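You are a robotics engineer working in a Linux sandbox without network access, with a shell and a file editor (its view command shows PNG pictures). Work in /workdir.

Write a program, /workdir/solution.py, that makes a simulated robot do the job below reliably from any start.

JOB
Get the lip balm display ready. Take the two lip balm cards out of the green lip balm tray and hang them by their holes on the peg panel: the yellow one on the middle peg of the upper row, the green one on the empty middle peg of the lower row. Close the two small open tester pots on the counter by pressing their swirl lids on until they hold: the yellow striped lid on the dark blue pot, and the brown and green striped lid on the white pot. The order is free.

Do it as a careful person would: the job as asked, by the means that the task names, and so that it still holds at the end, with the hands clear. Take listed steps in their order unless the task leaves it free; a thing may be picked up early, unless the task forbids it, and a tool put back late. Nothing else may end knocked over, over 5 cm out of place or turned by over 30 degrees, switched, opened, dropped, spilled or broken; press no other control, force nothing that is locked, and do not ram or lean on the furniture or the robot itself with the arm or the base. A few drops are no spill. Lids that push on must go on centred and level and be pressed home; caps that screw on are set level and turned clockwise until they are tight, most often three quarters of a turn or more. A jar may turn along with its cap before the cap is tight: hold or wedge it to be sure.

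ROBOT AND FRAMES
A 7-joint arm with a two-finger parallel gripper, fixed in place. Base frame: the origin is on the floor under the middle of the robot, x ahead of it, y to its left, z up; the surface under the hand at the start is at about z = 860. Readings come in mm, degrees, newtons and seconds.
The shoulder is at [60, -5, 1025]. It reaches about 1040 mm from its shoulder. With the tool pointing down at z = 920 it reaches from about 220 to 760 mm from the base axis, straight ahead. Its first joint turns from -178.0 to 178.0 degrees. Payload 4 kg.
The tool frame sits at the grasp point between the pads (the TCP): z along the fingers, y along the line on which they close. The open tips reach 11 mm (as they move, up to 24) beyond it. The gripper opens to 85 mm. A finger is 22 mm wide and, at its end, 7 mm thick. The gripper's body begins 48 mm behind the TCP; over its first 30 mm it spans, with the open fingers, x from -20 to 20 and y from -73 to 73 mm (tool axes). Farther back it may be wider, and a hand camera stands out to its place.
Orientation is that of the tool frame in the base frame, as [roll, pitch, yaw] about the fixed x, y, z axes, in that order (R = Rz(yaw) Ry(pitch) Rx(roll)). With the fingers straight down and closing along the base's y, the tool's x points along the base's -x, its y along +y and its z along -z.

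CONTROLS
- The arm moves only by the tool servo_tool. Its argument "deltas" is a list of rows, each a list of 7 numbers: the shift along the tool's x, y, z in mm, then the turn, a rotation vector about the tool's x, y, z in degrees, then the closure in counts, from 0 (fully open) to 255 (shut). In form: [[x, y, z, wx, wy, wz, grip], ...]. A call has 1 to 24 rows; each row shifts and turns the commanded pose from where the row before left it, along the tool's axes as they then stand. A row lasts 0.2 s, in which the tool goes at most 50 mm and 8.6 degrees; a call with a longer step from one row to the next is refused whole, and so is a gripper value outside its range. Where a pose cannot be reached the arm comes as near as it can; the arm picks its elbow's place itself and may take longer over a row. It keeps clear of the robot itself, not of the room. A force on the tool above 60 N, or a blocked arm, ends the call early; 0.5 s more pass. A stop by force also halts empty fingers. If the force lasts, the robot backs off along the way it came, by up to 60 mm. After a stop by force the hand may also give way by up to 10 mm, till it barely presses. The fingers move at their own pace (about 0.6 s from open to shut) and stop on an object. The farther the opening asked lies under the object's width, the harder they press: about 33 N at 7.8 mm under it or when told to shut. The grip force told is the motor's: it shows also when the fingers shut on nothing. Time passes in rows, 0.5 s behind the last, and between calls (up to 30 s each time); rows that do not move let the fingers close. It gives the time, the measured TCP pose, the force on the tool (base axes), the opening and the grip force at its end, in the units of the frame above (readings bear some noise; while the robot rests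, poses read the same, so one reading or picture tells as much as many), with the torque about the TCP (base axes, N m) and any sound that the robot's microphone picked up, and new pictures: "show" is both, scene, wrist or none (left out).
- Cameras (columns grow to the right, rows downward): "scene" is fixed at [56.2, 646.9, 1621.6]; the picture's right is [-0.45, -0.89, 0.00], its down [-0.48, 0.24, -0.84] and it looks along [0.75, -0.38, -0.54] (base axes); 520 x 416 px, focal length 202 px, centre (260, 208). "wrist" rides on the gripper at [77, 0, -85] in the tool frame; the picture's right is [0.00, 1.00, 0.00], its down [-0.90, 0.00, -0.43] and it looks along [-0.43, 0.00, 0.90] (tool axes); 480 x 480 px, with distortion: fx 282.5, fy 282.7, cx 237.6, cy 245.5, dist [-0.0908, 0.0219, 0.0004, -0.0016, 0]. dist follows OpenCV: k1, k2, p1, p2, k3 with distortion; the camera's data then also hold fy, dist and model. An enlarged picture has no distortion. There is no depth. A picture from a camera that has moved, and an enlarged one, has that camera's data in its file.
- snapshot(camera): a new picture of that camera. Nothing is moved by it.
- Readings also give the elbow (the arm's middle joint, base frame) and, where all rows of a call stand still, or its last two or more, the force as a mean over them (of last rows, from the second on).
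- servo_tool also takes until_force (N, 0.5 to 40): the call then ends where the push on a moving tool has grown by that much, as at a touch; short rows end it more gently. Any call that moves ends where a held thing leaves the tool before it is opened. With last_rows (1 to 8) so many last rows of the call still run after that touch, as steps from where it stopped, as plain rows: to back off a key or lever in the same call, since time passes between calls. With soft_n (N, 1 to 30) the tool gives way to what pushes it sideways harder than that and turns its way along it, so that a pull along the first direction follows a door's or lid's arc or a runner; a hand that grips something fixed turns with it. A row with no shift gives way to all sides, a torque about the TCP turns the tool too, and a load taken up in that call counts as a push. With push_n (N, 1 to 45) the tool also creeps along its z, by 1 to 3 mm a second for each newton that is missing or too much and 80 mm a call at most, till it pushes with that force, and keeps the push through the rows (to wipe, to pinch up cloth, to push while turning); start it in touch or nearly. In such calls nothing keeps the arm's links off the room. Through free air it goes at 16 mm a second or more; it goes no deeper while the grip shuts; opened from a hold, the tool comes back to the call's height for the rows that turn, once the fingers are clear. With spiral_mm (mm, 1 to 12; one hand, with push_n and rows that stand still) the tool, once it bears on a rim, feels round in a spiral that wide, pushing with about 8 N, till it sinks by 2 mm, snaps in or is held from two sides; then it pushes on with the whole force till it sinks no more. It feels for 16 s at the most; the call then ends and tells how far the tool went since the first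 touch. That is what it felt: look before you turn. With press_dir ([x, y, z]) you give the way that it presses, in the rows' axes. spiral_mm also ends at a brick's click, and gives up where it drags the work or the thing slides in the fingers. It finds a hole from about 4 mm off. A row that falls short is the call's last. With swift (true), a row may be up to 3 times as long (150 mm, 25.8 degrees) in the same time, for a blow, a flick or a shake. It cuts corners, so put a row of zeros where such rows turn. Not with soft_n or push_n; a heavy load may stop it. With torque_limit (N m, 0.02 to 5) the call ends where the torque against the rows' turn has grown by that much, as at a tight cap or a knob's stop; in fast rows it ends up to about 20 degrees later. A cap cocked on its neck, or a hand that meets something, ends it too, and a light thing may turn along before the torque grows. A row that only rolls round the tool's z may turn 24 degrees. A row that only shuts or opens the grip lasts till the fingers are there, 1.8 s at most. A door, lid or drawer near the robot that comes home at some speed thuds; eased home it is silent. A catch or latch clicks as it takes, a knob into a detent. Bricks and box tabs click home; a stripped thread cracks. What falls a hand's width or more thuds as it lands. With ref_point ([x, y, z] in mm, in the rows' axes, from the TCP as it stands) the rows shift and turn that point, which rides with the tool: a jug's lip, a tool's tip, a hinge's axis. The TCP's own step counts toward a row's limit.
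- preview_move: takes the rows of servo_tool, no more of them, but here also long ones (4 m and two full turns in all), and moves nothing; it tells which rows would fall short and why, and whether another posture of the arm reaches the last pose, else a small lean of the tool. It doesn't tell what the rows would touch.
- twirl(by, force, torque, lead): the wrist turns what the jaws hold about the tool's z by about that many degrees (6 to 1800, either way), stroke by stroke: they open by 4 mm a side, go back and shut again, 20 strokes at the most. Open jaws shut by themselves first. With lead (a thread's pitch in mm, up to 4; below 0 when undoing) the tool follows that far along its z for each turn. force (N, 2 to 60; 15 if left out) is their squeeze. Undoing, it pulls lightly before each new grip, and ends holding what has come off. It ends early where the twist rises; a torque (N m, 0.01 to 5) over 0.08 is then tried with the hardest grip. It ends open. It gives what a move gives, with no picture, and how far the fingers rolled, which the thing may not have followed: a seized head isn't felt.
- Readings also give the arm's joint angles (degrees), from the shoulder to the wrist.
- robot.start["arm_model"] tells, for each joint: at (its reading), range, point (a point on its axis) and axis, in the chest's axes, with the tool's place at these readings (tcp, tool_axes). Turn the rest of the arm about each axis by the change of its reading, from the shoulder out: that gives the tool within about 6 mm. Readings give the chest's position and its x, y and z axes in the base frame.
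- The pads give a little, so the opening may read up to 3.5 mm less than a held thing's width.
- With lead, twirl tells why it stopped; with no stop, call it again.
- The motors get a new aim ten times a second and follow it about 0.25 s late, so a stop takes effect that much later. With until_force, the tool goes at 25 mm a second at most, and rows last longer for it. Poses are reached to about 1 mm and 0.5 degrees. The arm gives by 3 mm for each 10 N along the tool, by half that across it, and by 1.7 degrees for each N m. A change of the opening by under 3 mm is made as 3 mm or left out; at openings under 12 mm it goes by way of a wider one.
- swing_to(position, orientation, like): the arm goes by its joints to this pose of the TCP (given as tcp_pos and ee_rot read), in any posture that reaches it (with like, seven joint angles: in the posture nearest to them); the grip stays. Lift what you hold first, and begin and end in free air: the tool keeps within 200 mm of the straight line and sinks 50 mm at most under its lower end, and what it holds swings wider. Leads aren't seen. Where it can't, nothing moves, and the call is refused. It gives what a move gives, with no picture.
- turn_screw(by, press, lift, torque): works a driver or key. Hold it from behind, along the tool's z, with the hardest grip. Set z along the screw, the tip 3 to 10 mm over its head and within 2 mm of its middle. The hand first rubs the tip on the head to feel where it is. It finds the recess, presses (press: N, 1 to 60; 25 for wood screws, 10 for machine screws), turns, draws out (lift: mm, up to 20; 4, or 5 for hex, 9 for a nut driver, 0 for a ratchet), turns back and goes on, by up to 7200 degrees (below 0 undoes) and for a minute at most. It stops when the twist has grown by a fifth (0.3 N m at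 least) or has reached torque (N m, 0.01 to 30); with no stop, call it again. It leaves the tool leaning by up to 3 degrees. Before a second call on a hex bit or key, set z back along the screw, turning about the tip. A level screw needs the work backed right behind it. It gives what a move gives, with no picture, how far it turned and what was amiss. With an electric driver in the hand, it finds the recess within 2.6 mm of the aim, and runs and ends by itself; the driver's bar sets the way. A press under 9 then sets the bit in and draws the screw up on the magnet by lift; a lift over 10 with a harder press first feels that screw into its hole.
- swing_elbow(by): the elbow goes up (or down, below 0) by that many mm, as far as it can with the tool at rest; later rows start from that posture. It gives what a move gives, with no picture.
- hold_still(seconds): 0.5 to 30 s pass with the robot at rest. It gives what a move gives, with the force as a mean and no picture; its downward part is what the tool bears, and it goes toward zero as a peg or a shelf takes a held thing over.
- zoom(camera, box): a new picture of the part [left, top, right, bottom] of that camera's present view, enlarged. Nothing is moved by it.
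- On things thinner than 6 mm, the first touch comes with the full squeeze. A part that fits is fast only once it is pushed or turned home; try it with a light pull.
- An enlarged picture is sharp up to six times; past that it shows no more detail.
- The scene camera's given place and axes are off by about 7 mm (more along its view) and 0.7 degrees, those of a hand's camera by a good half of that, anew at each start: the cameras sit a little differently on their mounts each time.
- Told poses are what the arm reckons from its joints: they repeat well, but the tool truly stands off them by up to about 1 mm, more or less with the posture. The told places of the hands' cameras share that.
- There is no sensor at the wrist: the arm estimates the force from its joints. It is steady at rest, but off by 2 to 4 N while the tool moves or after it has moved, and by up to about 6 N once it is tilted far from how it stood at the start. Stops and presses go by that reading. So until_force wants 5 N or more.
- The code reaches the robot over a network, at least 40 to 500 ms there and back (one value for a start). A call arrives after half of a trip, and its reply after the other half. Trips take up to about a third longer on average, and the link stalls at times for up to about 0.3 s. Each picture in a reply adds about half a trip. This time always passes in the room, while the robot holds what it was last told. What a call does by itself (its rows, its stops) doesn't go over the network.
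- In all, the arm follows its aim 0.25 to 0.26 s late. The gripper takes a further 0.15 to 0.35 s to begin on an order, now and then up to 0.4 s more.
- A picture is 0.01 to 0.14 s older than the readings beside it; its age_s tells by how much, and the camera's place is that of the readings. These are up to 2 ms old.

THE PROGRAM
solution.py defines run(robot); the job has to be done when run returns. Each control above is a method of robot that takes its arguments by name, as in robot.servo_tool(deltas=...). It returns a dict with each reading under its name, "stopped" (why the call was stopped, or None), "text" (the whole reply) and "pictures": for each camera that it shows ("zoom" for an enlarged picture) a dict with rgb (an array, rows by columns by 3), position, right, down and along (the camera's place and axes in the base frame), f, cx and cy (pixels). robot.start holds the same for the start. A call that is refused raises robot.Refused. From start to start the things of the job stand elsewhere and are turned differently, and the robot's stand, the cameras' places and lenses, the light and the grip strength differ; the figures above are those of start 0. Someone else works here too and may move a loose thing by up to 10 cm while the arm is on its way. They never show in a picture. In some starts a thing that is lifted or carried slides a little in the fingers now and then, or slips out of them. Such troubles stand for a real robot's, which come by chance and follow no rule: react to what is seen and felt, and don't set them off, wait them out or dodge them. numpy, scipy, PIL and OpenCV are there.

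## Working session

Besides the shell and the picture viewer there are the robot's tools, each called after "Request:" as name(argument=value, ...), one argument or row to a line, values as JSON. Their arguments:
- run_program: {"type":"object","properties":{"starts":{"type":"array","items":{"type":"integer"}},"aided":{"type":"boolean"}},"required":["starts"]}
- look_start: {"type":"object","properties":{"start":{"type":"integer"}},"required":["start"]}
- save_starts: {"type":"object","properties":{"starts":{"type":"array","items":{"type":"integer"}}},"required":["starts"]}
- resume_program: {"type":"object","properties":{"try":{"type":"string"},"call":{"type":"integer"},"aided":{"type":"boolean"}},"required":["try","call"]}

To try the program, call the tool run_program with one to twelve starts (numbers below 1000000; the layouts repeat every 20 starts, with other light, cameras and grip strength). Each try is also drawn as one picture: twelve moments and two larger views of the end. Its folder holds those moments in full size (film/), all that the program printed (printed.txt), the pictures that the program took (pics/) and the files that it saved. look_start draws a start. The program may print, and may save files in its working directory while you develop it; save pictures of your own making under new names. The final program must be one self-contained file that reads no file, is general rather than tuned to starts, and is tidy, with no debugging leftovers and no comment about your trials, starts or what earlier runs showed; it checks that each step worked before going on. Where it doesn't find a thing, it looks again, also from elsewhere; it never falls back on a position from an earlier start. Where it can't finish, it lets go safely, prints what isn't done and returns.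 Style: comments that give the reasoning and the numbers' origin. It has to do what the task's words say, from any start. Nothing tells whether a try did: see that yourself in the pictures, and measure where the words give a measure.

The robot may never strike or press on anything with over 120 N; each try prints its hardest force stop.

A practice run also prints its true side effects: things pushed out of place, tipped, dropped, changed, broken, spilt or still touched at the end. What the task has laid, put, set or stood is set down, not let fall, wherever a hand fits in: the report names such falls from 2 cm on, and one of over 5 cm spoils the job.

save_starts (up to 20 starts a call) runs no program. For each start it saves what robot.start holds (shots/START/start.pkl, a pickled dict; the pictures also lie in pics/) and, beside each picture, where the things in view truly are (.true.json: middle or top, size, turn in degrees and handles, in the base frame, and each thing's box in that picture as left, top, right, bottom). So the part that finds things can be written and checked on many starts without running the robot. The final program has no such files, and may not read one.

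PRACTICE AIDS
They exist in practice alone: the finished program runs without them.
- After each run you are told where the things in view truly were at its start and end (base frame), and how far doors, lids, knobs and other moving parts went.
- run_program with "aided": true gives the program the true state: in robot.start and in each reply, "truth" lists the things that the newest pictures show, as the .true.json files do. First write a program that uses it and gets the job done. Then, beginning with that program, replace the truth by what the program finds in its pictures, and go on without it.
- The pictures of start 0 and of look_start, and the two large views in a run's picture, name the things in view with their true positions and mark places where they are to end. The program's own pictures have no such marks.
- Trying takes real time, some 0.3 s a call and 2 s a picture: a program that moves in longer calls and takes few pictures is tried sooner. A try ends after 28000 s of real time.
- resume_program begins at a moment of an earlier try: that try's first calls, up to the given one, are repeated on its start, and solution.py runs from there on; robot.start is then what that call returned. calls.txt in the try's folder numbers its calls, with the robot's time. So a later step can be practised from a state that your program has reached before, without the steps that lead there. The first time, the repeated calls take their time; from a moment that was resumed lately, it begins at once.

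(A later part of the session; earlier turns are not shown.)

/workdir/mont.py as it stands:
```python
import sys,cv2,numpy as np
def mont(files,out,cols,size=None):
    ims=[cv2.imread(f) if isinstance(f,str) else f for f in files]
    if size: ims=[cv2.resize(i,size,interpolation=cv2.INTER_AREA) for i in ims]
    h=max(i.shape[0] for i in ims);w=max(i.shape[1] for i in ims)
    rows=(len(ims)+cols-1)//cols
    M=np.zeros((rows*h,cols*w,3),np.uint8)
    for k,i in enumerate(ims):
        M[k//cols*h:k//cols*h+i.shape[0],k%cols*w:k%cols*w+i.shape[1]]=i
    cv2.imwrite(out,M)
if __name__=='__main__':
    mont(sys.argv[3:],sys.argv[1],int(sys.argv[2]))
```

View /workdir/v/a.png

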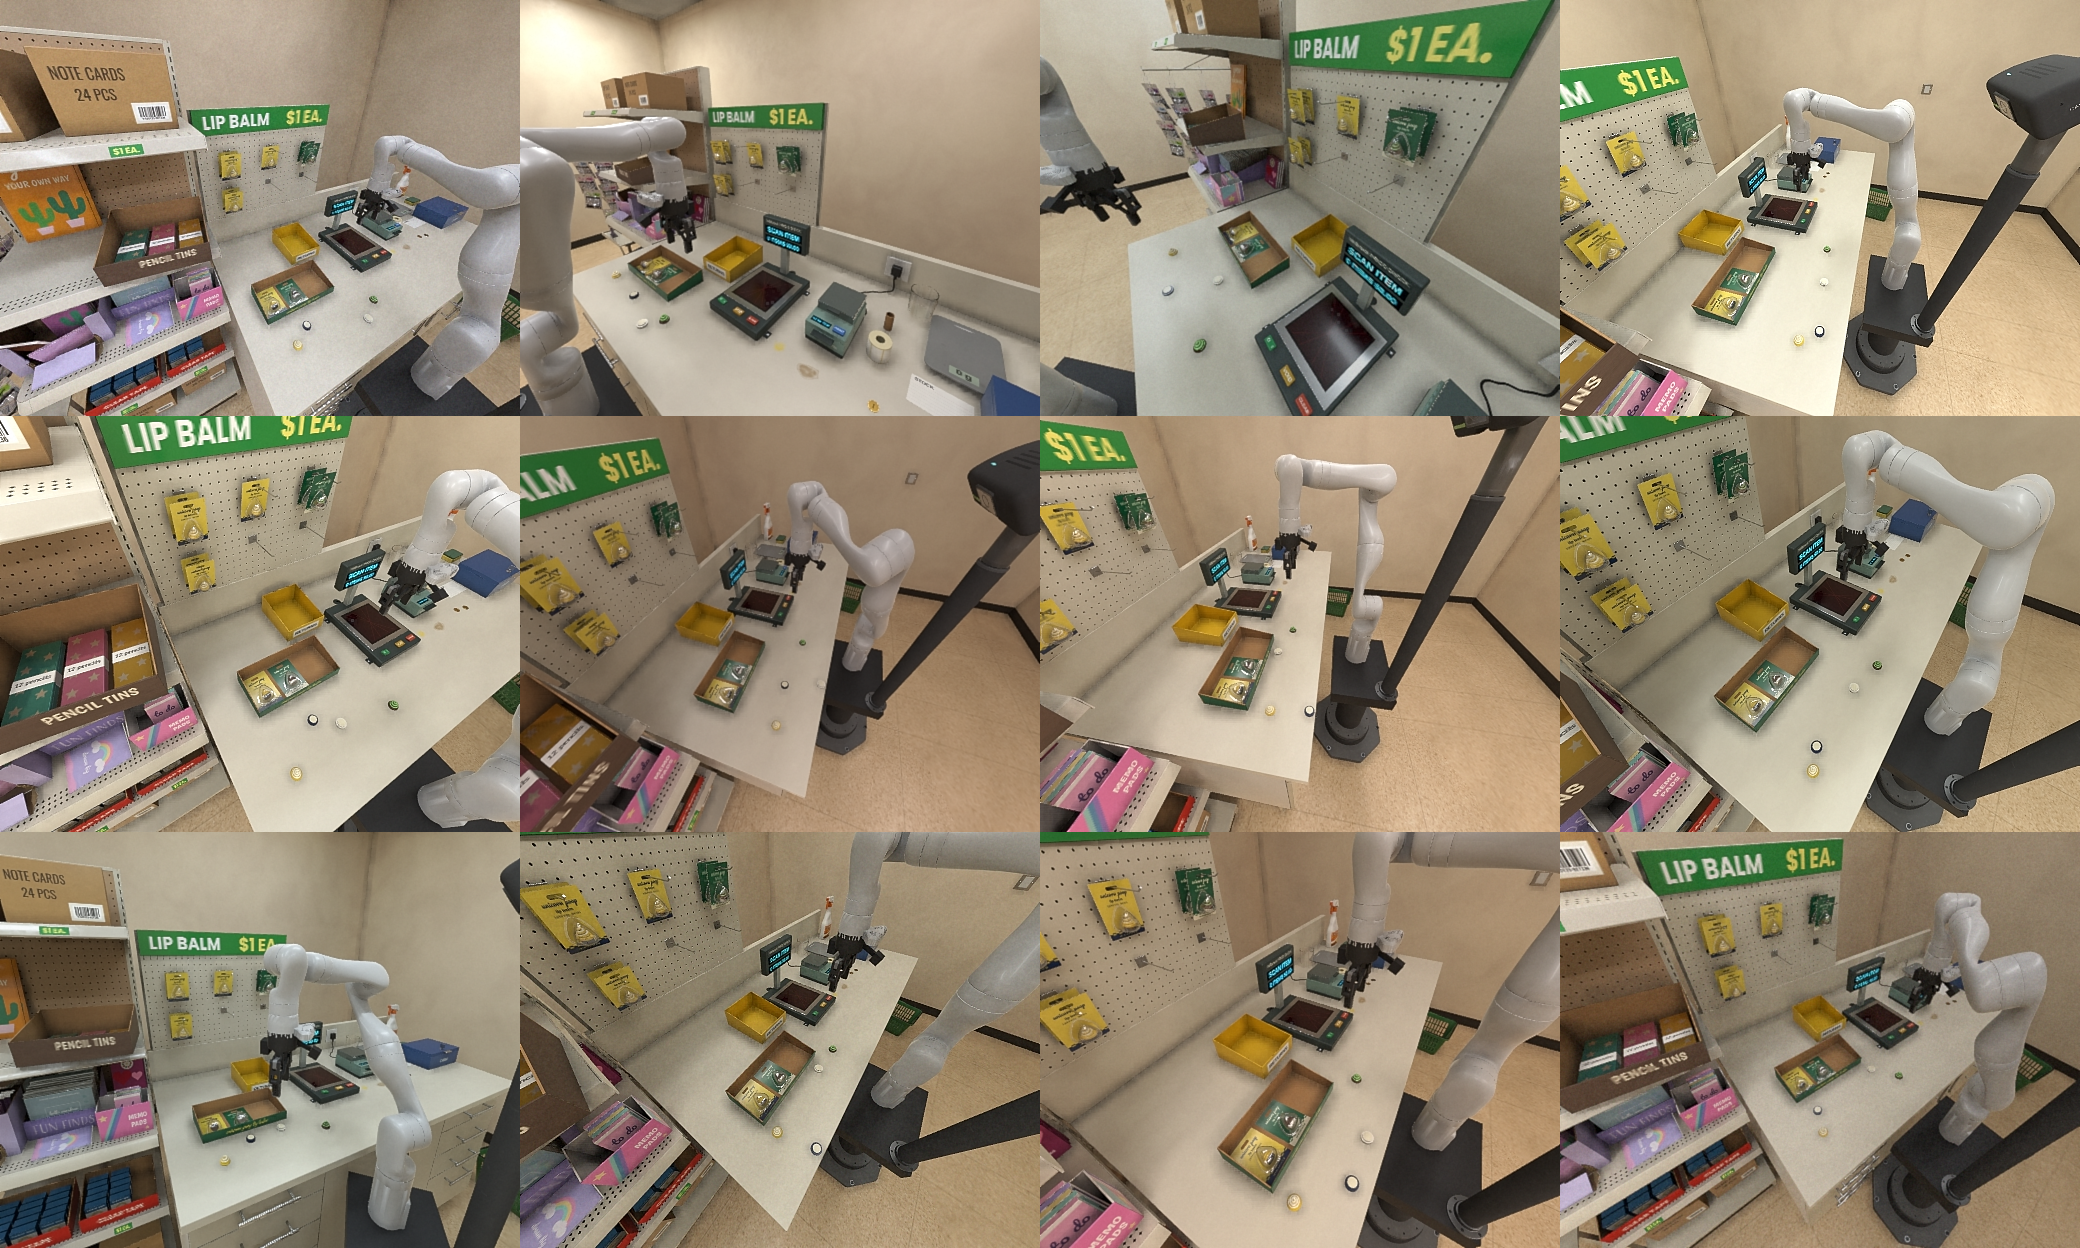

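```bash
cd /workdir; cat > lib0.py <<'E'
import numpy as np, cv2, pickle
from scipy.spatial.transform import Rotation as Rot
def pose(r):
    return np.array(r['tcp_pos'],float), Rot.from_euler('xyz',r['ee_rot'],degrees=True).as_matrix()
def Rz(a): return Rot.from_euler('z',a,degrees=True).as_matrix()
def Ry(a): return Rot.from_euler('y',a,degrees=True).as_matrix()
def Rx(a): return Rot.from_euler('x',a,degrees=True).as_matrix()
DOWN=np.diag([-1.,1,-1])
class A:
    def __init__(s,robot):
        s.robot=robot; s.r=robot.start; s.g=0; s.n=0
    def rows(s,p1,R1,step=45,ang=8,g=None):
        p0,R0=pose(s.r)
        w=Rot.from_matrix(R0.T@R1).as_rotvec(degrees=True)
        d=np.array(p1,float)-p0
        n=int(max(1,np.ceil(np.linalg.norm(d)/step),np.ceil(np.linalg.norm(w)/ang)))
        out=[];R=R0
        for i in range(n):
            out.append([*(R.T@d/n),*(w/n),s.g]); R=R@Rot.from_rotvec(w/n,degrees=True).as_matrix()
        return [[float(v) for v in r] for r in out]
    def go(s,p1,R1,step=45,ang=8,g=None,show=None,**kw):
        if g is not None: s.g=g
        rows=s.rows(p1,R1,step,ang)
        while rows:
            k=dict(kw)
            if show and len(rows)<=24: k['show']=show
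            s.r=s.robot.servo_tool(deltas=rows[:24],**k); rows=rows[24:]
            if s.r['stopped']: break
        s.log('go',p1)
        return s.r
    def log(s,*a):
        r=s.r
        print(*a,'->',r['tcp_pos'],r['ee_rot'],'F',r['ft_force'],'M',r['moment'],'w',r['grip_width'],r['gripper_force'],'q',r['joint angles'],'t',r['time_s'],r['stopped'])
    def grip(s,g):
        s.g=g; s.r=s.robot.servo_tool(deltas=[[0,0,0,0,0,0,g]]); s.log('grip',g); return s.r
    def swing(s,p,R,like=None):
        kw={} if like is None else {'like':[float(v) for v in like]}
        s.r=s.robot.swing_to(position=[float(v) for v in p],orientation=[float(v) for v in Rot.from_matrix(R).as_euler('xyz',degrees=True)],**kw); s.log('swing',p); return s.r
    def save(s,r,name):
        pickle.dump(r,open(name+'.pkl','wb'))
    def snap(s,name,cam='wrist'):
        r=s.robot.snapshot(camera=cam); s.save(r,name); return r
    def zoom(s,name,box,cam='wrist'):
        r=s.robot.zoom(camera=cam,box=[int(v) for v in box]); s.save(r,name); return r
E
cat lib0.py > solution.py; cat >> solution.py <<'E'
def run(robot):
    a=A(robot)
    r=a.zoom('z_pegs',[240,130,330,202],'scene'); print(r['text']); print({k:v for k,v in r['pictures']['zoom'].items() if k!='rgb'}, r['pictures']['zoom']['rgb'].shape)
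    r=a.go([490,330,1050],DOWN,show='wrist'); print(r['text']); a.save(r,'tray')
    r=a.zoom('z_tray',[120,120,360,360]); print(r['text']); print({k:v for k,v in r['pictures']['zoom'].items() if k!='rgb'}, r['pictures']['zoom']['rgb'].shape)
    r=a.go([380,330,1000],DOWN,show='wrist'); a.save(r,'pot')
    r=a.go([300,50,1000],DOWN,show='wrist'); a.save(r,'pot2')
    r=a.go([450,160,1250],DOWN)
    r=a.go([650,160,1320],Ry(-65)@DOWN,show='wrist'); a.save(r,'panel')
    r=a.go([650,60,1300],Rz(25)@Ry(-65)@DOWN,show='wrist'); a.save(r,'panel2')
E
```

```text
(no output)
```

Request:
run_program(
  starts=[0],
  aided=true,
)

```text
start 0: the program ran to its end; ended at 14 s after 8 calls; force stops 0; side effects: none; picture: runs/003_start0/film.png
truly, at the start (base frame, mm): lemon lip balm middle [490.0, 385.0, 880.0], turned -89.0 degrees; upper middle peg top [868.0, 160.0, 1360.0], turned -90.0 degrees; mint lip balm middle [490.0, 283.0, 880.0], turned -89.0 degrees; lower middle peg top [845.0, 160.0, 1180.0], turned -90.0 degrees; lemon lip balm tester middle [348.0, 312.0, 866.0], turned -24.0 degrees; mint lip balm tester middle [265.0, 88.0, 866.0], turned -31.0 degrees; price checker switch middle [456.0, -112.0, 899.0], turned to 12.0 degrees (shut -12.0, open 12.0); void key middle [456.0, -190.0, 898.0], slid to -0.0 (shut 0.0, open 3.0); clear key middle [456.0, -250.0, 898.0], slid to -0.0 (shut 0.0, open 3.0); mint swirl lid middle [310.0, 0.0, 873.0], turned -90.0 degrees; returns bin middle [720.0, 108.0, 902.0], turned -90.0 degrees; mint lip balm middle [864.0, -60.0, 1307.0], turned -90.0 degrees; label printer lid middle [648.0, -450.0, 950.0], turned to -0.0 degrees (shut 0.0, open 110.0); lip balm tray middle [490.0,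 278.0, 890.0], turned -90.0 degrees
truly, at the end (base frame, mm): lemon lip balm middle [490.0, 385.0, 880.0], turned -89.0 degrees; upper middle peg top [868.0, 160.0, 1360.0], turned -90.0 degrees; mint lip balm middle [490.0, 283.0, 880.0], turned -89.0 degrees; lower middle peg top [845.0, 160.0, 1180.0], turned -90.0 degrees; lemon lip balm tester middle [348.0, 312.0, 866.0], turned -24.0 degrees; mint lip balm tester middle [265.0, 88.0, 866.0], turned -31.0 degrees; mint lip balm middle [864.0, -60.0, 1307.0], turned -90.0 degrees; lemon lip balm middle [910.0, 160.0, 1307.0], turned -90.0 degrees; mint lip balm middle [910.0, -60.0, 1307.0], turned -90.0 degrees; lemon lip balm middle [864.0, 380.0, 1307.0], turned -90.0 degrees; lemon lip balm middle [910.0, 380.0, 1307.0], turned -90.0 degrees; returns bin middle [720.0, 108.0, 902.0], turned -90.0 degrees; lemon lip balm middle [864.0, 380.0, 1127.0], turned -90.0 degrees
truly, parts that move: price checker switch turns from -12 (shut) to 12 (open) degrees: 12 at the start, 12 to 12 on the way, 12 at the end; void key slides from 0 (shut) to 3 (open) mm: -0 at the start, -0 to -0 on the way, -0 at the end; clear key slides from 0 (shut) to 3 (open) mm: -0 at the start, -0 to -0 on the way, -0 at the end; label printer lid turns from 0 (shut) to 110 (open) degrees: -0 at the start, -0 to -0 on the way, -0 at the end; top stock chest drawer slides from 0 (shut) to 615 (open) mm: 0 at the start, 0 to 0 on the way, 0 at the end; second stock chest drawer slides from 0 (shut) to 615 (open) mm: 0 at the start, 0 to 0 on the way, 0 at the end
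5.78 times; it has an f, cx and cy of its own
{'position': array([  56.2,  646.9, 1621.6]), 'right': array([-0.4523, -0.8919,  0.    ]), 'down': array([-0.4772,  0.242 , -0.8448]), 'along': array([ 0.7535, -0.3821, -0.535 ]), 'f': 1165.1, 'cx': 115.6, 'cy': 450.7, 'age_s': 0.104} (416, 520, 3)
go [490, 330, 1050] -> [490.6, 322.9, 1049.4] [180.0, 0.0, -180.0] F [-0.3, 0.7, 1.6] M [-0.12, -0.07, 0.01] w 85.1 0.0 q [68.5, 61.6, 108.4, 63.3, -70.2, 117.5, -175.6] t 3.8 None
time_s: 3.8
tcp_pos: [490.6, 322.9, 1049.4]
ee_rot: [180.0, 0.0, -180.0]
ft_force: [-0.3, 0.7, 1.6]
moment: [-0.12, -0.07, 0.01]
grip_width: 85.1
gripper_force: 0.0
joint angles: [68.5, 61.6, 108.4, 63.3, -70.2, 117.5, -175.6]
elbow: [210.2, 341.9, 1219.0]
out of reach, approached as far as the arm can: row 10 (row 10: joint 6, 7 at its end (1 is at the shoulder); short by 6.0 mm and 0.0 degrees)
joints allow a turn about the tool's z of: [0.0, -360.0]
chest position: [-0.0, -0.1, 1025.0]
chest axes: [[1.0, 0.0, 0.0], [0.0, 1.0, 0.0], [0.0, 0.0, 1.0]]
1.93 times; it has an f, cx and cy of its own
{'position': array([ 414.9,  323.1, 1134.1]), 'right': array([ 5.e-04,  1.e+00, -1.e-04]), 'down': array([ 9.022e-01, -4.000e-04,  4.313e-01]), 'along': array([ 4.313e-01, -3.000e-04, -9.022e-01]), 'f': 546.2, 'cx': 234.1, 'cy': 251.4, 'age_s': 0.105} (480, 480, 3)
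go [380, 330, 1000] -> [379.0, 330.3, 1000.5] [180.0, 0.0, -180.0] F [-0.2, 0.4, 0.2] M [-0.05, -0.03, 0.03] w 85.1 0.1 q [89.0, 61.0, 108.5, 88.0, -60.3, 107.1, -171.6] t 5.8 None
go [300, 50, 1000] -> [300.4, 50.1, 998.6] [179.5, 0.1, -180.0] F [-0.3, 2.6, 0.8] M [-0.35, 0.0, -0.11] w 85.1 0.2 q [86.0, 42.4, 125.4, 122.3, -33.8, 86.6, -129.6] t 7.8 None
go [450, 160, 1250] -> [439.3, 154.3, 1230.7] [-179.8, 0.3, -179.6] F [-0.5, 1.4, 0.2] M [-0.11, -0.05, -0.13] w 85.1 0.1 q [63.3, 27.1, 83.9, 55.4, -30.5, 117.5, -175.1] t 10.2 None
go [650, 160, 1320] -> [650.0, 159.0, 1320.4] [-179.6, 64.8, -179.6] F [-0.8, 1.0, -0.8] M [-0.17, -0.28, -0.26] w 85.1 0.1 q [89.9, 32.8, 110.5, 85.5, -52.0, 42.7, -158.0] t 12.6 None
go [650, 60, 1300] -> [649.6, 60.2, 1298.8] [-179.9, 65.4, -155.0] F [-0.2, 2.7, -1.6] M [0.09, -0.32, -0.47] w 85.1 0.1 q [97.3, -8.9, 99.1, 91.3, -38.2, 33.6, -126.6] t 14.1 None
```

```bash
cd /workdir; ls runs/003_start0 runs/003_start0/pics; cat runs/003_start0/calls.txt | cut -c1-200; python3 mont.py v/a.png 3 $(ls runs/003_start0/pics/*.png | grep -v 000_)
```

```text
runs/003_start0:
calls.txt
film
film.png
panel.pkl
panel2.pkl
pics
pot.pkl
pot2.pkl
printed.txt
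solution.py
tray.pkl
z_pegs.pkl
z_tray.pkl

runs/003_start0/pics:
000_scene.json
000_scene.png
000_wrist.json
000_wrist.png
001_zoom.json
001_zoom.png
002_wrist.json
002_wrist.png
003_zoom.json
003_zoom.png
004_wrist.json
004_wrist.png
006_wrist.json
006_wrist.png
008_wrist.json
008_wrist.png
010_wrist.json
010_wrist.png
1 0.0 s zoom
2 3.8 s servo_tool
3 3.9 s zoom
4 5.8 s servo_tool
5 7.8 s servo_tool
6 10.2 s servo_tool
7 12.6 s servo_tool
8 14.1 s servo_tool
```

View /workdir/v/a.png

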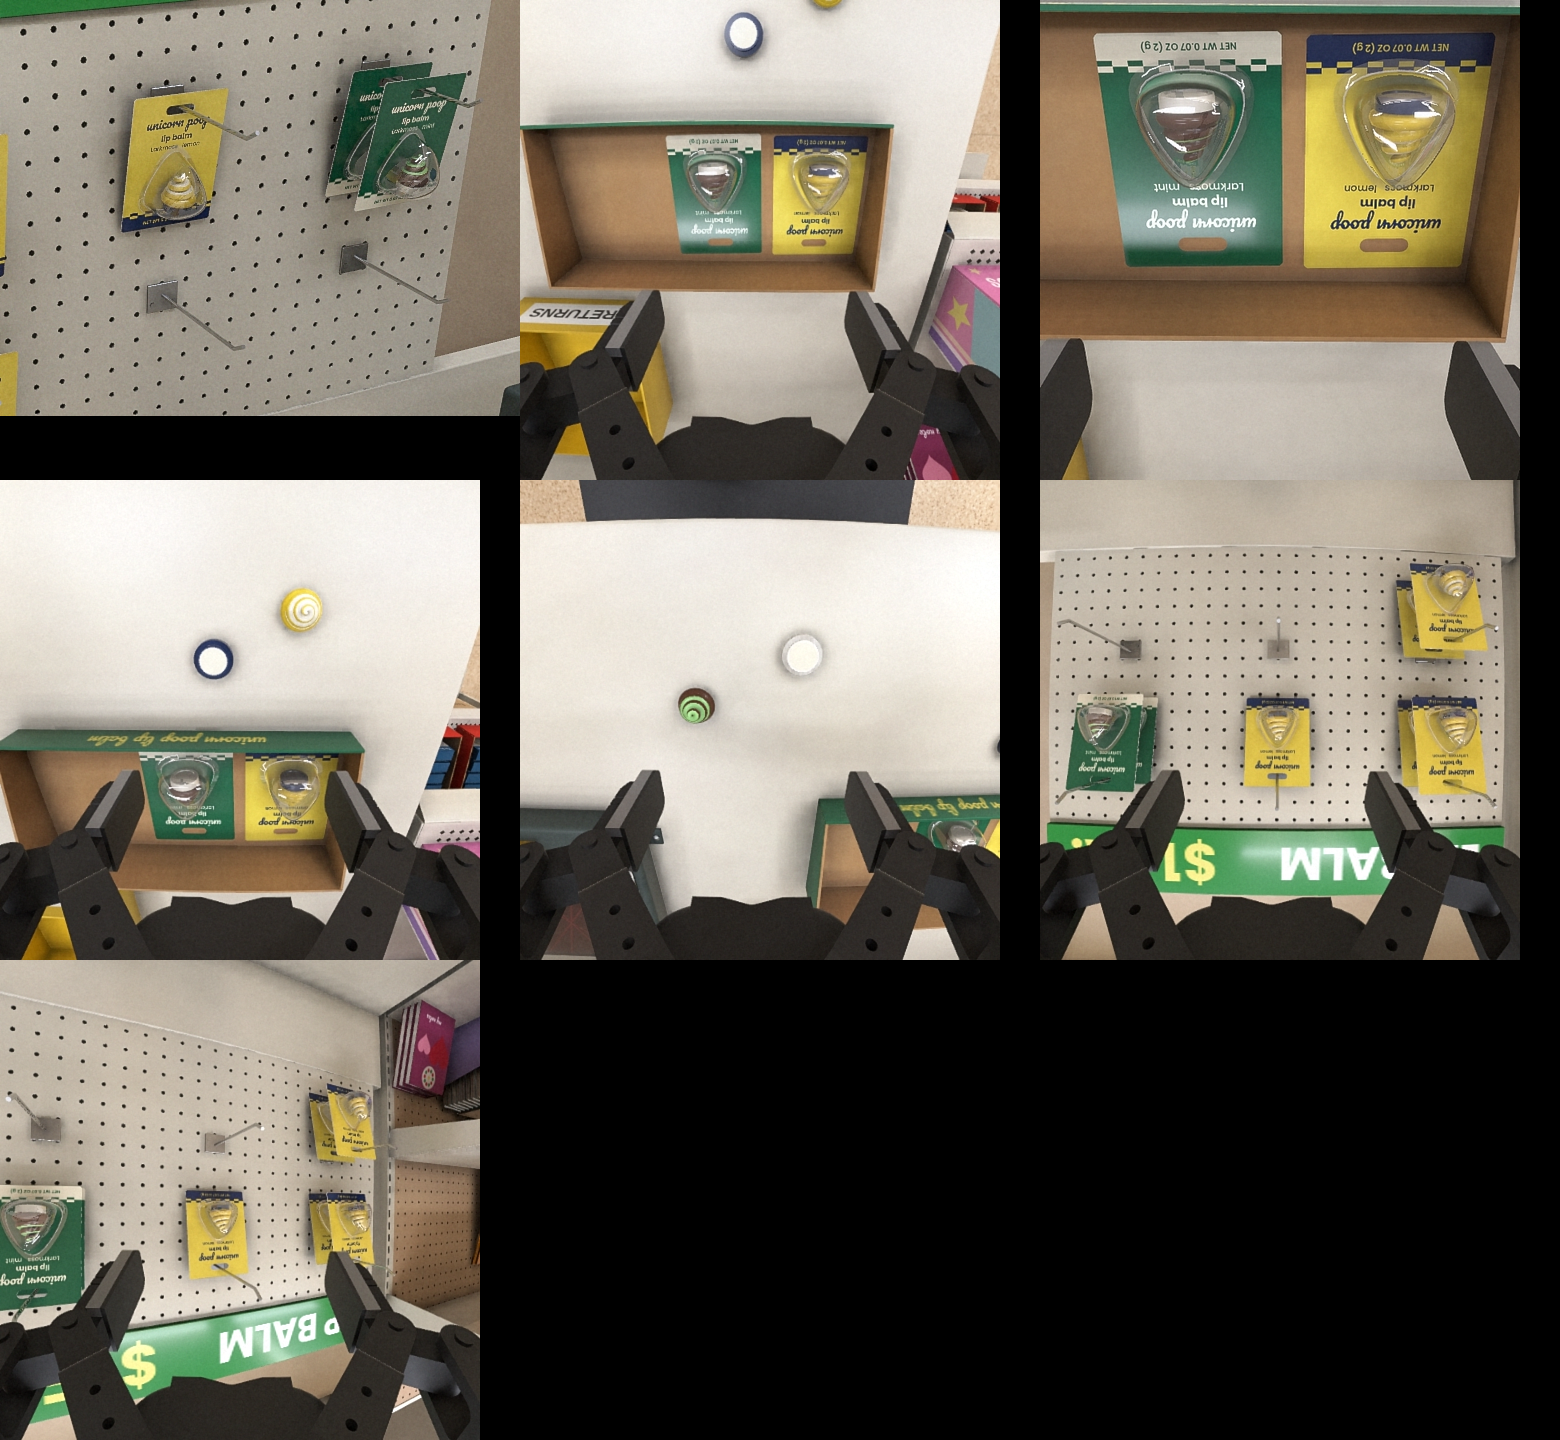

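```bash
cd /workdir; cat > kin.py <<'E'
import numpy as np
from scipy.spatial.transform import Rotation as Rot
from scipy.optimize import least_squares
class Kin:
    def __init__(s,start):
        m=start['arm_model']; s.q0=np.array(m['at']); s.lim=np.array(m['range'])
        C=np.array(start['chest axes']).T; c=np.array(start['chest position'])
        s.pt=np.array(m['point'])@C.T+c; s.ax=np.array(m['axis'])@C.T
        s.ax/=np.linalg.norm(s.ax,axis=1)[:,None]
        s.tcp=C@np.array(m['tcp'])+c; s.R0=Rot.from_matrix(C@np.array(m['tool_axes']).T).as_matrix()
    def fk(s,q):
        R=np.eye(3);t=np.zeros(3);P=[];Ax=[]
        Rs=Rot.from_rotvec(s.ax*np.radians(np.array(q)-s.q0)[:,None]).as_matrix()
        for i in range(7):
            P.append(R@s.pt[i]+t);Ax.append(R@s.ax[i])
            t=t+R@(s.pt[i]-Rs[i]@s.pt[i]);R=R@Rs[i]
        return R@s.tcp+t,R@s.R0,np.array(P),np.array(Ax)
    def ik(s,p,R,seed,w=0.02,margin=3):
        seed=np.clip(np.array(seed,float),s.lim[:,0]+margin+.1,s.lim[:,1]-margin-.1)
        def f(q):
            a,B,_,_=s.fk(q)
            return np.r_[a-p,5*Rot.from_matrix(B@R.T).as_rotvec(degrees=True),w*(q-seed)*np.array([1,.3,2,.3,1,.3,.3])]
        r=least_squares(f,seed,bounds=(s.lim[:,0]+margin,s.lim[:,1]-margin))
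        return r.x,np.linalg.norm(r.fun[:6])
E
python3 - <<'E'
import pickle,numpy as np
from kin import *
from lib0 import *
np.set_printoptions(precision=1,suppress=True,linewidth=200)
s=pickle.load(open('shots/0/start.pkl','rb'));K=Kin(s)
for n in ['tray','pot','panel','panel2']:
    r=pickle.load(open(f'runs/003_start0/{n}.pkl','rb')); p,R,P,_=K.fk(r['joint angles']); print(p,r['tcp_pos'],Rot.from_matrix(R).as_euler('xyz',degrees=True),r['ee_rot'])
print(K.fk([0]*7))
AW=np.diag([1.,-1,-1])
def t(n,p,R,seed=[0,30,0,90,0,60,0]):
    seed=list(seed); seed[0]=np.degrees(np.arctan2(p[1],p[0]-60))*K.ax[0][2]
    q,e=K.ik(np.array(p,float),R,seed); print(n,p,q,round(e,1),'elbow',K.fk(q)[2][3],'wrist',K.fk(q)[2][5])
t('pot13',[216,9,875],AW)
for a in (5,10,15): t('pot13 tilt',[216,9,875],Ry(a)@AW)
t('pot',[195,351,875],AW);t('pot',[195,351,1050],AW)
t('card',[630,387,885],AW);t('card',[630,387,1050],AW);t('card',[640,337,1100],AW);t('card',[410,235,885],AW)
for x in (600,700,800,850):
  for z in (1110,1290): t('peg',[x,160,z],Ry(-90)@AW,[0,30,0,110,0,-50,0])
E
```

```text
[ 490.6  322.8 1050.1] [490.6, 322.9, 1049.4] [-180.   -0. -180.] [180.0, 0.0, -180.0]
[ 379.8  330.3 1001.3] [379.0, 330.3, 1000.5] [ 179.9    0.  -180. ] [180.0, 0.0, -180.0]
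[ 650.   158.7 1320.2] [650.0, 159.0, 1320.4] [-179.7   64.7 -179.6] [-179.6, 64.8, -179.6]
[ 649.6   60.2 1299.4] [649.6, 60.2, 1298.8] [ 179.9   65.4 -155.2] [-179.9, 65.4, -155.0]
(array([  59.9,    1.3, 2069.7]), array([[-1.,  0., -0.],
       [-0., -1., -0.],
       [-0., -0.,  1.]]), array([[  60. ,   -0.1,  896.6],
       [  60. ,   -5.5, 1025. ],
       [  60. ,  -11.9, 1235.4],
       [  60. ,   -5.5, 1445.7],
       [  59.9,    0.9, 1654.2],
       [  60. ,    1.1, 1760.2],
       [  60. ,    1.3, 1927.6]]), array([[ 0.,  0.,  1.],
       [ 0.,  1.,  0.],
       [-0.,  0., -1.],
       [ 0.,  1.,  0.],
       [ 0.,  0., -1.],
       [-0.,  1.,  0.],
       [ 0.,  0., -1.]]))
pot13 [216, 9, 875] [-78.4  10.2 -87.4 142.   15.1  41.3 -20.9] 22.3 elbow [  62.4  -69.2 1440.2] wrist [ 243.8   10.5 1196. ]
pot13 tilt [216, 9, 875] [-67.1  14.5 -79.3 142.   19.4  42.8 -27.6] 7.3 elbow [  88.8  -95.9 1433.9] wrist [ 252.2    9.3 1186.6]
pot13 tilt [216, 9, 875] [  2.3   5.4   0.2 141.8  -0.6  42.9  -1.6] 0.0 elbow [  99.4   -4.  1443.9] wrist [ 269.7    8.8 1179.8]
pot13 tilt [216, 9, 875] [  2.1   9.4   0.2 138.4  -0.7  47.2  -1.3] 0.0 elbow [ 128.9   -3.1 1440.1] wrist [ 296.     8.8 1174. ]
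pot [195, 351, 875] [ 69.3  22.5   0.7 114.3  -0.4  43.2 -68.3] 0.0 elbow [ 121.9  148.5 1413.8] wrist [ 195.1  350.9 1184.5]
pot [195, 351, 1050] [ 69.    9.9   0.3  94.9  -0.   75.3 -68.7] 0.0 elbow [  90.9   65.2 1439.5] wrist [ 195.1  350.9 1359.5]
card [630, 387, 885] [ 34.1  63.1   0.2  30.7  -0.2  86.2 -34. ] 0.0 elbow [ 373.7  205.9 1215.3] wrist [ 630.   386.8 1194.5]
card [630, 387, 1050] [ 36.6  61.6  57.5   5.  -55.5 112.6 -32. ] 22.1 elbow [ 364.1  215.2 1220.6] wrist [ 604.5  369.5 1352.1]
card [640, 337, 1100] [ 30.6  57.1  12.7   5.  -12.1 114.  -29.4] 28.0 elbow [ 367.6  175.5 1252.1] wrist [ 607.   317.6 1398.4]
card [410, 235, 885] [ 34.   26.2   0.4 105.2  -0.2  48.6 -33.5] 0.0 elbow [ 217.1   99.2 1402.5] wrist [ 410.   234.8 1194.5]
peg [600, 160, 1110] [ 32.7  24.9  -2.3 135.9 -36.2 -74.8  12. ] 0.0 elbow [ 212.    91.2 1406.6] wrist [ 290.5  159.8 1109.9]
peg [600, 160, 1290] [ 31.1   1.1  -3.5 118.6 -54.2 -44.4  44.8] 0.0 elbow [  69.5   -0.7 1445.7] wrist [ 290.5  159.8 1289.8]
peg [700, 160, 1110] [ 24.7  31.   -1.3 120.4 -28.7 -64.7  13.9] 0.0 elbow [ 259.    85.5 1385.7] wrist [ 390.5  159.8 1109.9]
peg [700, 160, 1290] [ 24.9  12.2  -0.9 105.6 -45.9 -37.3  39.6] 0.0 elbow [ 143.1   32.4 1436.2] wrist [ 390.5  159.8 1289.8]
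peg [800, 160, 1110] [ 19.8  38.5  -0.6 102.6 -25.4 -54.   16. ] 0.0 elbow [ 308.1   83.5 1354.4] wrist [ 490.5  159.8 1109.9]
peg [800, 160, 1290] [ 20.8  23.6   0.9  88.9 -43.7 -29.7  39.3] 0.0 elbow [ 219.7   54.9 1410.4] wrist [ 490.5  159.8 1289.8]
peg [850, 160, 1110] [ 18.   42.8  -0.4  92.7 -24.9 -48.3  17.4] 0.0 elbow [ 333.4   83.2 1333.8] wrist [ 540.5  159.8 1109.9]
peg [850, 160, 1290] [ 19.3  29.7   1.6  79.  -45.5 -25.4  41.8] 0.0 elbow [ 258.5   63.6 1390.5] wrist [ 540.5  159.8 1289.8]
```

```bash
cd /workdir; cat >> lib0.py <<'E'
AW=np.diag([1.,-1,-1])
def project(c,P):
    P=np.atleast_2d(np.array(P,float))-c['position']
    x=P@c['right'];y=P@c['down'];z=P@c['along']
    x=x/z;y=y/z
    if 'dist' in c:
        k1,k2,p1,p2,k3=c['dist'];r2=x*x+y*y;g=1+k1*r2+k2*r2*r2+k3*r2**3
        x,y=x*g+2*p1*x*y+p2*(r2+2*x*x),y*g+p1*(r2+2*y*y)+2*p2*x*y
    return np.c_[c['cx']+c['f']*x,c['cy']+c.get('fy',c['f'])*y]
def look_pose(target,dist,R):
    along=R@np.array([-0.4315,0,0.9021]); cam=np.array(target,float)-dist*along
    return cam-R@np.array([77,0,-85.])
def zoom_at(a,name,P,half,cam=None):
    c=cam or a.r['pictures']['wrist']; u,v=project(c,P)[0]
    u=np.clip(u,half,480-half);v=np.clip(v,half,480-half)
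    return a.zoom(name,[u-half,v-half,u+half,v+half])
def like(p): 
    b=np.degrees(np.arctan2(p[1],p[0]-60)); return [b,20,0,95,0,50,-b]
E
cat kin.py lib0.py > solution.py; cat >> solution.py <<'E'
def run(robot):
    a=A(robot)
    a.swing([400,100,1120],AW,like([400,100]))
    R=Ry(-25.5)@AW
    for n,T in (('ycard',[490,385,863]),('gcard',[490,283,863])):
        a.go(look_pose(T,230,R),R,show='wrist'); zoom_at(a,n,T,100)
    for n,T in (('bpot',[348,312,870]),('wpot',[265,88,870]),('glid',[310,0,870])):
        R=Ry(-10)@AW
        a.go(look_pose(T,200,R),R,show='wrist'); zoom_at(a,n,T,40)
    a.go([450,50,1150],AW)
    R=Ry(-90)@AW
    a.go([600,160,1290],R,show='wrist'); a.save(a.r,'pan')
    for n,T in (('up',[810,160,1362]),('lo',[810,160,1182])):
        for k,(yaw,pit) in enumerate(((0,-115),(45,-115),(0,-90))):
            R=Rz(yaw)@Ry(pit)@AW
            a.go(look_pose(T,200,R),R,show='wrist'); zoom_at(a,n+str(k),np.array(T)+[30*(k==1),0,0],80 if k==1 else 50)
E
```

```text
(no output)
```

Request:
run_program(
  starts=[0],
  aided=true,
)

```text
start 0: the program ran to its end; ended at 32 s after 25 calls; force stops 0; side effects: none; picture: runs/004_start0/film.png
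truly, at the start (base frame, mm): lemon lip balm middle [490.0, 385.0, 880.0], turned -89.0 degrees; upper middle peg top [868.0, 160.0, 1360.0], turned -90.0 degrees; mint lip balm middle [490.0, 283.0, 880.0], turned -89.0 degrees; lower middle peg top [845.0, 160.0, 1180.0], turned -90.0 degrees; lemon lip balm tester middle [348.0, 312.0, 866.0], turned -24.0 degrees; mint lip balm tester middle [265.0, 88.0, 866.0], turned -31.0 degrees; price checker switch middle [456.0, -112.0, 899.0], turned to 12.0 degrees (shut -12.0, open 12.0); void key middle [456.0, -190.0, 898.0], slid to -0.0 (shut 0.0, open 3.0); clear key middle [456.0, -250.0, 898.0], slid to -0.0 (shut 0.0, open 3.0); mint swirl lid middle [310.0, 0.0, 873.0], turned -90.0 degrees; returns bin middle [720.0, 108.0, 902.0], turned -90.0 degrees; mint lip balm middle [864.0, -60.0, 1307.0], turned -90.0 degrees; label printer lid middle [648.0, -450.0, 950.0], turned to -0.0 degrees (shut 0.0, open 110.0); lip balm tray middle [490.0, 278.0, 890.0], turned -90.0 degrees
truly, at the end (base frame, mm): lemon lip balm middle [490.0, 385.0, 880.0], turned -89.0 degrees; upper middle peg top [868.0, 160.0, 1360.0], turned -90.0 degrees; mint lip balm middle [490.0, 283.0, 880.0], turned -89.0 degrees; lower middle peg top [845.0, 160.0, 1180.0], turned -90.0 degrees; lemon lip balm tester middle [348.0, 312.0, 866.0], turned -24.0 degrees; mint lip balm tester middle [265.0, 88.0, 866.0], turned -31.0 degrees; lemon lip balm middle [910.0, 160.0, 1307.0], turned -90.0 degrees; lemon lip balm middle [864.0, 380.0, 1127.0], turned -90.0 degrees; lemon lip balm middle [864.0, 380.0, 1307.0], turned -90.0 degrees; mint lip balm middle [864.0, -60.0, 1307.0], turned -90.0 degrees; lemon lip balm middle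 [910.0, 380.0, 1127.0], turned -90.0 degrees; returns bin middle [720.0, 108.0, 902.0], turned -90.0 degrees; lemon lip balm middle [910.0, 380.0, 1307.0], turned -90.0 degrees; mint lip balm middle [910.0, -60.0, 1307.0], turned -90.0 degrees; lip balm tray middle [490.0, 278.0, 890.0], turned -90.0 degrees
truly, parts that move: price checker switch turns from -12 (shut) to 12 (open) degrees: 12 at the start, 12 to 12 on the way, 12 at the end; void key slides from 0 (shut) to 3 (open) mm: -0 at the start, -0 to -0 on the way, -0 at the end; clear key slides from 0 (shut) to 3 (open) mm: -0 at the start, -0 to -0 on the way, -0 at the end; label printer lid turns from 0 (shut) to 110 (open) degrees: -0 at the start, -0 to -0 on the way, -0 at the end; top stock chest drawer slides from 0 (shut) to 615 (open) mm: 0 at the start, 0 to 0 on the way, 0 at the end; second stock chest drawer slides from 0 (shut) to 615 (open) mm: 0 at the start, 0 to 0 on the way, 0 at the end
, -0.2] F [-0.3, 0.5, -0.1] M [-0.05, -0.03, -0.22] w 85.1 0.1 q [51.8, 26.4, -5.3, 90.1, 29.7, 52.6, -72.4] t 10.3 None
go [457.34771898 283.         983.12807273] -> [457.8, 282.3, 983.2] [-179.8, -25.5, -0.1] F [-0.8, 1.4, 0.4] M [-0.27, -0.06, -0.33] w 85.1 0.0 q [43.1, 16.6, -4.4, 105.2, 28.9, 43.8, -65.7] t 11.8 None
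go [340.58920299 312.         965.58528384] -> [339.8, 312.5, 965.9] [179.6, -10.3, 0.3] F [0.2, 1.3, 1.0] M [-0.04, 0.14, -0.15] w 85.1 0.1 q [45.5, 16.5, -11.1, 104.2, 14.5, 55.0, -63.7] t 13.2 None
go [257.58920299  88.         965.58528384] -> [257.7, 87.8, 964.9] [-179.6, -9.8, -0.3] F [-0.3, 1.4, 0.9] M [-0.21, 0.0, -0.16] w 85.1 0.2 q [30.4, -13.7, 0.1, 135.2, 6.1, 50.1, -34.2] t 15.2 None
go [302.58920299   0.         965.58528384] -> [302.8, -0.6, 965.8] [179.8, -9.8, 0.2] F [-0.6, 1.3, 0.8] M [-0.14, 0.02, -0.08] w 85.1 0.0 q [24.5, -11.8, 20.1, 133.2, 6.7, 48.2, -8.3] t 16.6 None
go [450, 50, 1150] -> [449.7, 51.5, 1150.8] [179.9, -0.3, 0.2] F [-0.6, 1.3, 0.6] M [-0.23, 0.0, 0.0] w 85.1 0.2 q [23.7, 10.6, 20.9, 75.8, -3.7, 94.0, -3.2] t 18.5 None
go [600, 160, 1290] -> [600.9, 159.2, 1289.8] [-161.0, -89.9, -19.1] F [-1.3, 3.3, -3.6] M [-0.11, -0.54, -0.81] w 85.1 0.1 q [24.7, 1.3, -9.8, 118.2, 125.4, 44.2, -134.7] t 22.2 None
go [ 719.58976113  160.         1330.10242788] -> [719.0, 159.4, 1329.1] [0.1, -65.0, 179.8] F [-3.4, 2.5, -4.7] M [0.13, -0.45, -0.63] w 85.1 0.0 q [20.1, 24.8, -3.7, 106.8, 158.2, 70.4, -160.4] t 23.7 None
go [ 746.070307     96.070307   1330.10242788] -> [725.1, 145.9, 1329.8] [-0.2, -65.0, -170.4] F [-2.0, 3.6, -4.7] M [0.41, -0.63, -0.89] w 85.1 0.0 q [11.6, 23.7, -3.7, 108.5, 175.3, 67.5, -174.6] t 24.8 None
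go [ 714.58  160.   1371.3 ] -> [715.2, 160.3, 1372.2] [-72.6, -89.7, -107.0] F [-1.4, 1.4, -3.8] M [-0.05, -0.58, -0.48] w 85.1 0.1 q [20.6, 10.2, -4.8, 92.2, 115.5, 27.8, -117.8] t 26.8 None
go [ 719.58976113  160.         1150.10242788] -> [718.6, 159.2, 1149.5] [-0.2, -65.3, -179.9] F [-1.6, 3.1, -4.2] M [0.22, -0.47, -0.76] w 85.1 0.0 q [14.6, 47.2, -11.8, 113.7, 163.1, 99.0, -164.7] t 29.2 None
go [ 746.070307     96.070307   1150.10242788] -> [723.5, 147.2, 1149.9] [-0.2, -65.1, -171.3] F [-1.6, 3.4, -4.3] M [0.35, -0.58, -0.68] w 85.1 0.1 q [12.3, 46.0, -4.2, 115.8, 175.2, 97.0, -175.1] t 30.3 None
go [ 714.58  160.   1191.3 ] -> [714.4, 160.5, 1191.1] [48.9, -89.8, 131.4] F [-1.9, 2.9, -2.6] M [-0.03, -0.4, -0.65] w 85.1 0.0 q [9.2, 24.0, -20.6, 112.6, 145.6, 55.0, -149.0] t 31.9 None
```

```bash
cd /workdir; head -c 1500 runs/004_start0/printed.txt;  python3 mont.py v/a.png 4 $(ls runs/004_start0/pics/*zoom.png | grep -v 000_)
```

```text
swing [400, 100, 1120] -> [400.2, 100.0, 1119.9] [-180.0, 0.0, 0.0] F [0.0, 2.9, 0.5] M [-0.38, 0.05, -0.08] w 85.1 0.0 q [12.3, 5.7, -4.4, 86.9, 0.5, 87.4, -16.7] t 8.2 None
go [457.34771898 385.         983.12807273] -> [457.0, 385.1, 983.0] [-179.9, -25.4, -0.2] F [-0.3, 0.5, -0.1] M [-0.05, -0.03, -0.22] w 85.1 0.1 q [51.8, 26.4, -5.3, 90.1, 29.7, 52.6, -72.4] t 10.3 None
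go [457.34771898 283.         983.12807273] -> [457.8, 282.3, 983.2] [-179.8, -25.5, -0.1] F [-0.8, 1.4, 0.4] M [-0.27, -0.06, -0.33] w 85.1 0.0 q [43.1, 16.6, -4.4, 105.2, 28.9, 43.8, -65.7] t 11.8 None
go [340.58920299 312.         965.58528384] -> [339.8, 312.5, 965.9] [179.6, -10.3, 0.3] F [0.2, 1.3, 1.0] M [-0.04, 0.14, -0.15] w 85.1 0.1 q [45.5, 16.5, -11.1, 104.2, 14.5, 55.0, -63.7] t 13.2 None
go [257.58920299  88.         965.58528384] -> [257.7, 87.8, 964.9] [-179.6, -9.8, -0.3] F [-0.3, 1.4, 0.9] M [-0.21, 0.0, -0.16] w 85.1 0.2 q [30.4, -13.7, 0.1, 135.2, 6.1, 50.1, -34.2] t 15.2 None
go [302.58920299   0.         965.58528384] -> [302.8, -0.6, 965.8] [179.8, -9.8, 0.2] F [-0.6, 1.3, 0.8] M [-0.14, 0.02, -0.08] w 85.1 0.0 q [24.5, -11.8, 20.1, 133.2, 6.7, 48.2, -8.3] t 16.6 None
go [450, 50, 1150] -> [449.7, 51.5, 1150.8] [179.9, -0.3, 0.2] F [-0.6, 1.3, 0.6] M [-0.23, 0.0, 0.0] w 85.1 0.2 q [23.7, 10.6, 20.9, 75.8, -3.7, 94.0, -3.2] t 18.5 None
go [600, 160, 1290] -> [600.9, 159.2, 1289.8] [-161.0, -89.9, -19.1] F [-1.3, 3.3, -3.6] M [-0.11, -0.54, -0.81] w 85.1 0.1 q [24.7, 1.3, -9.8, 118.2
```

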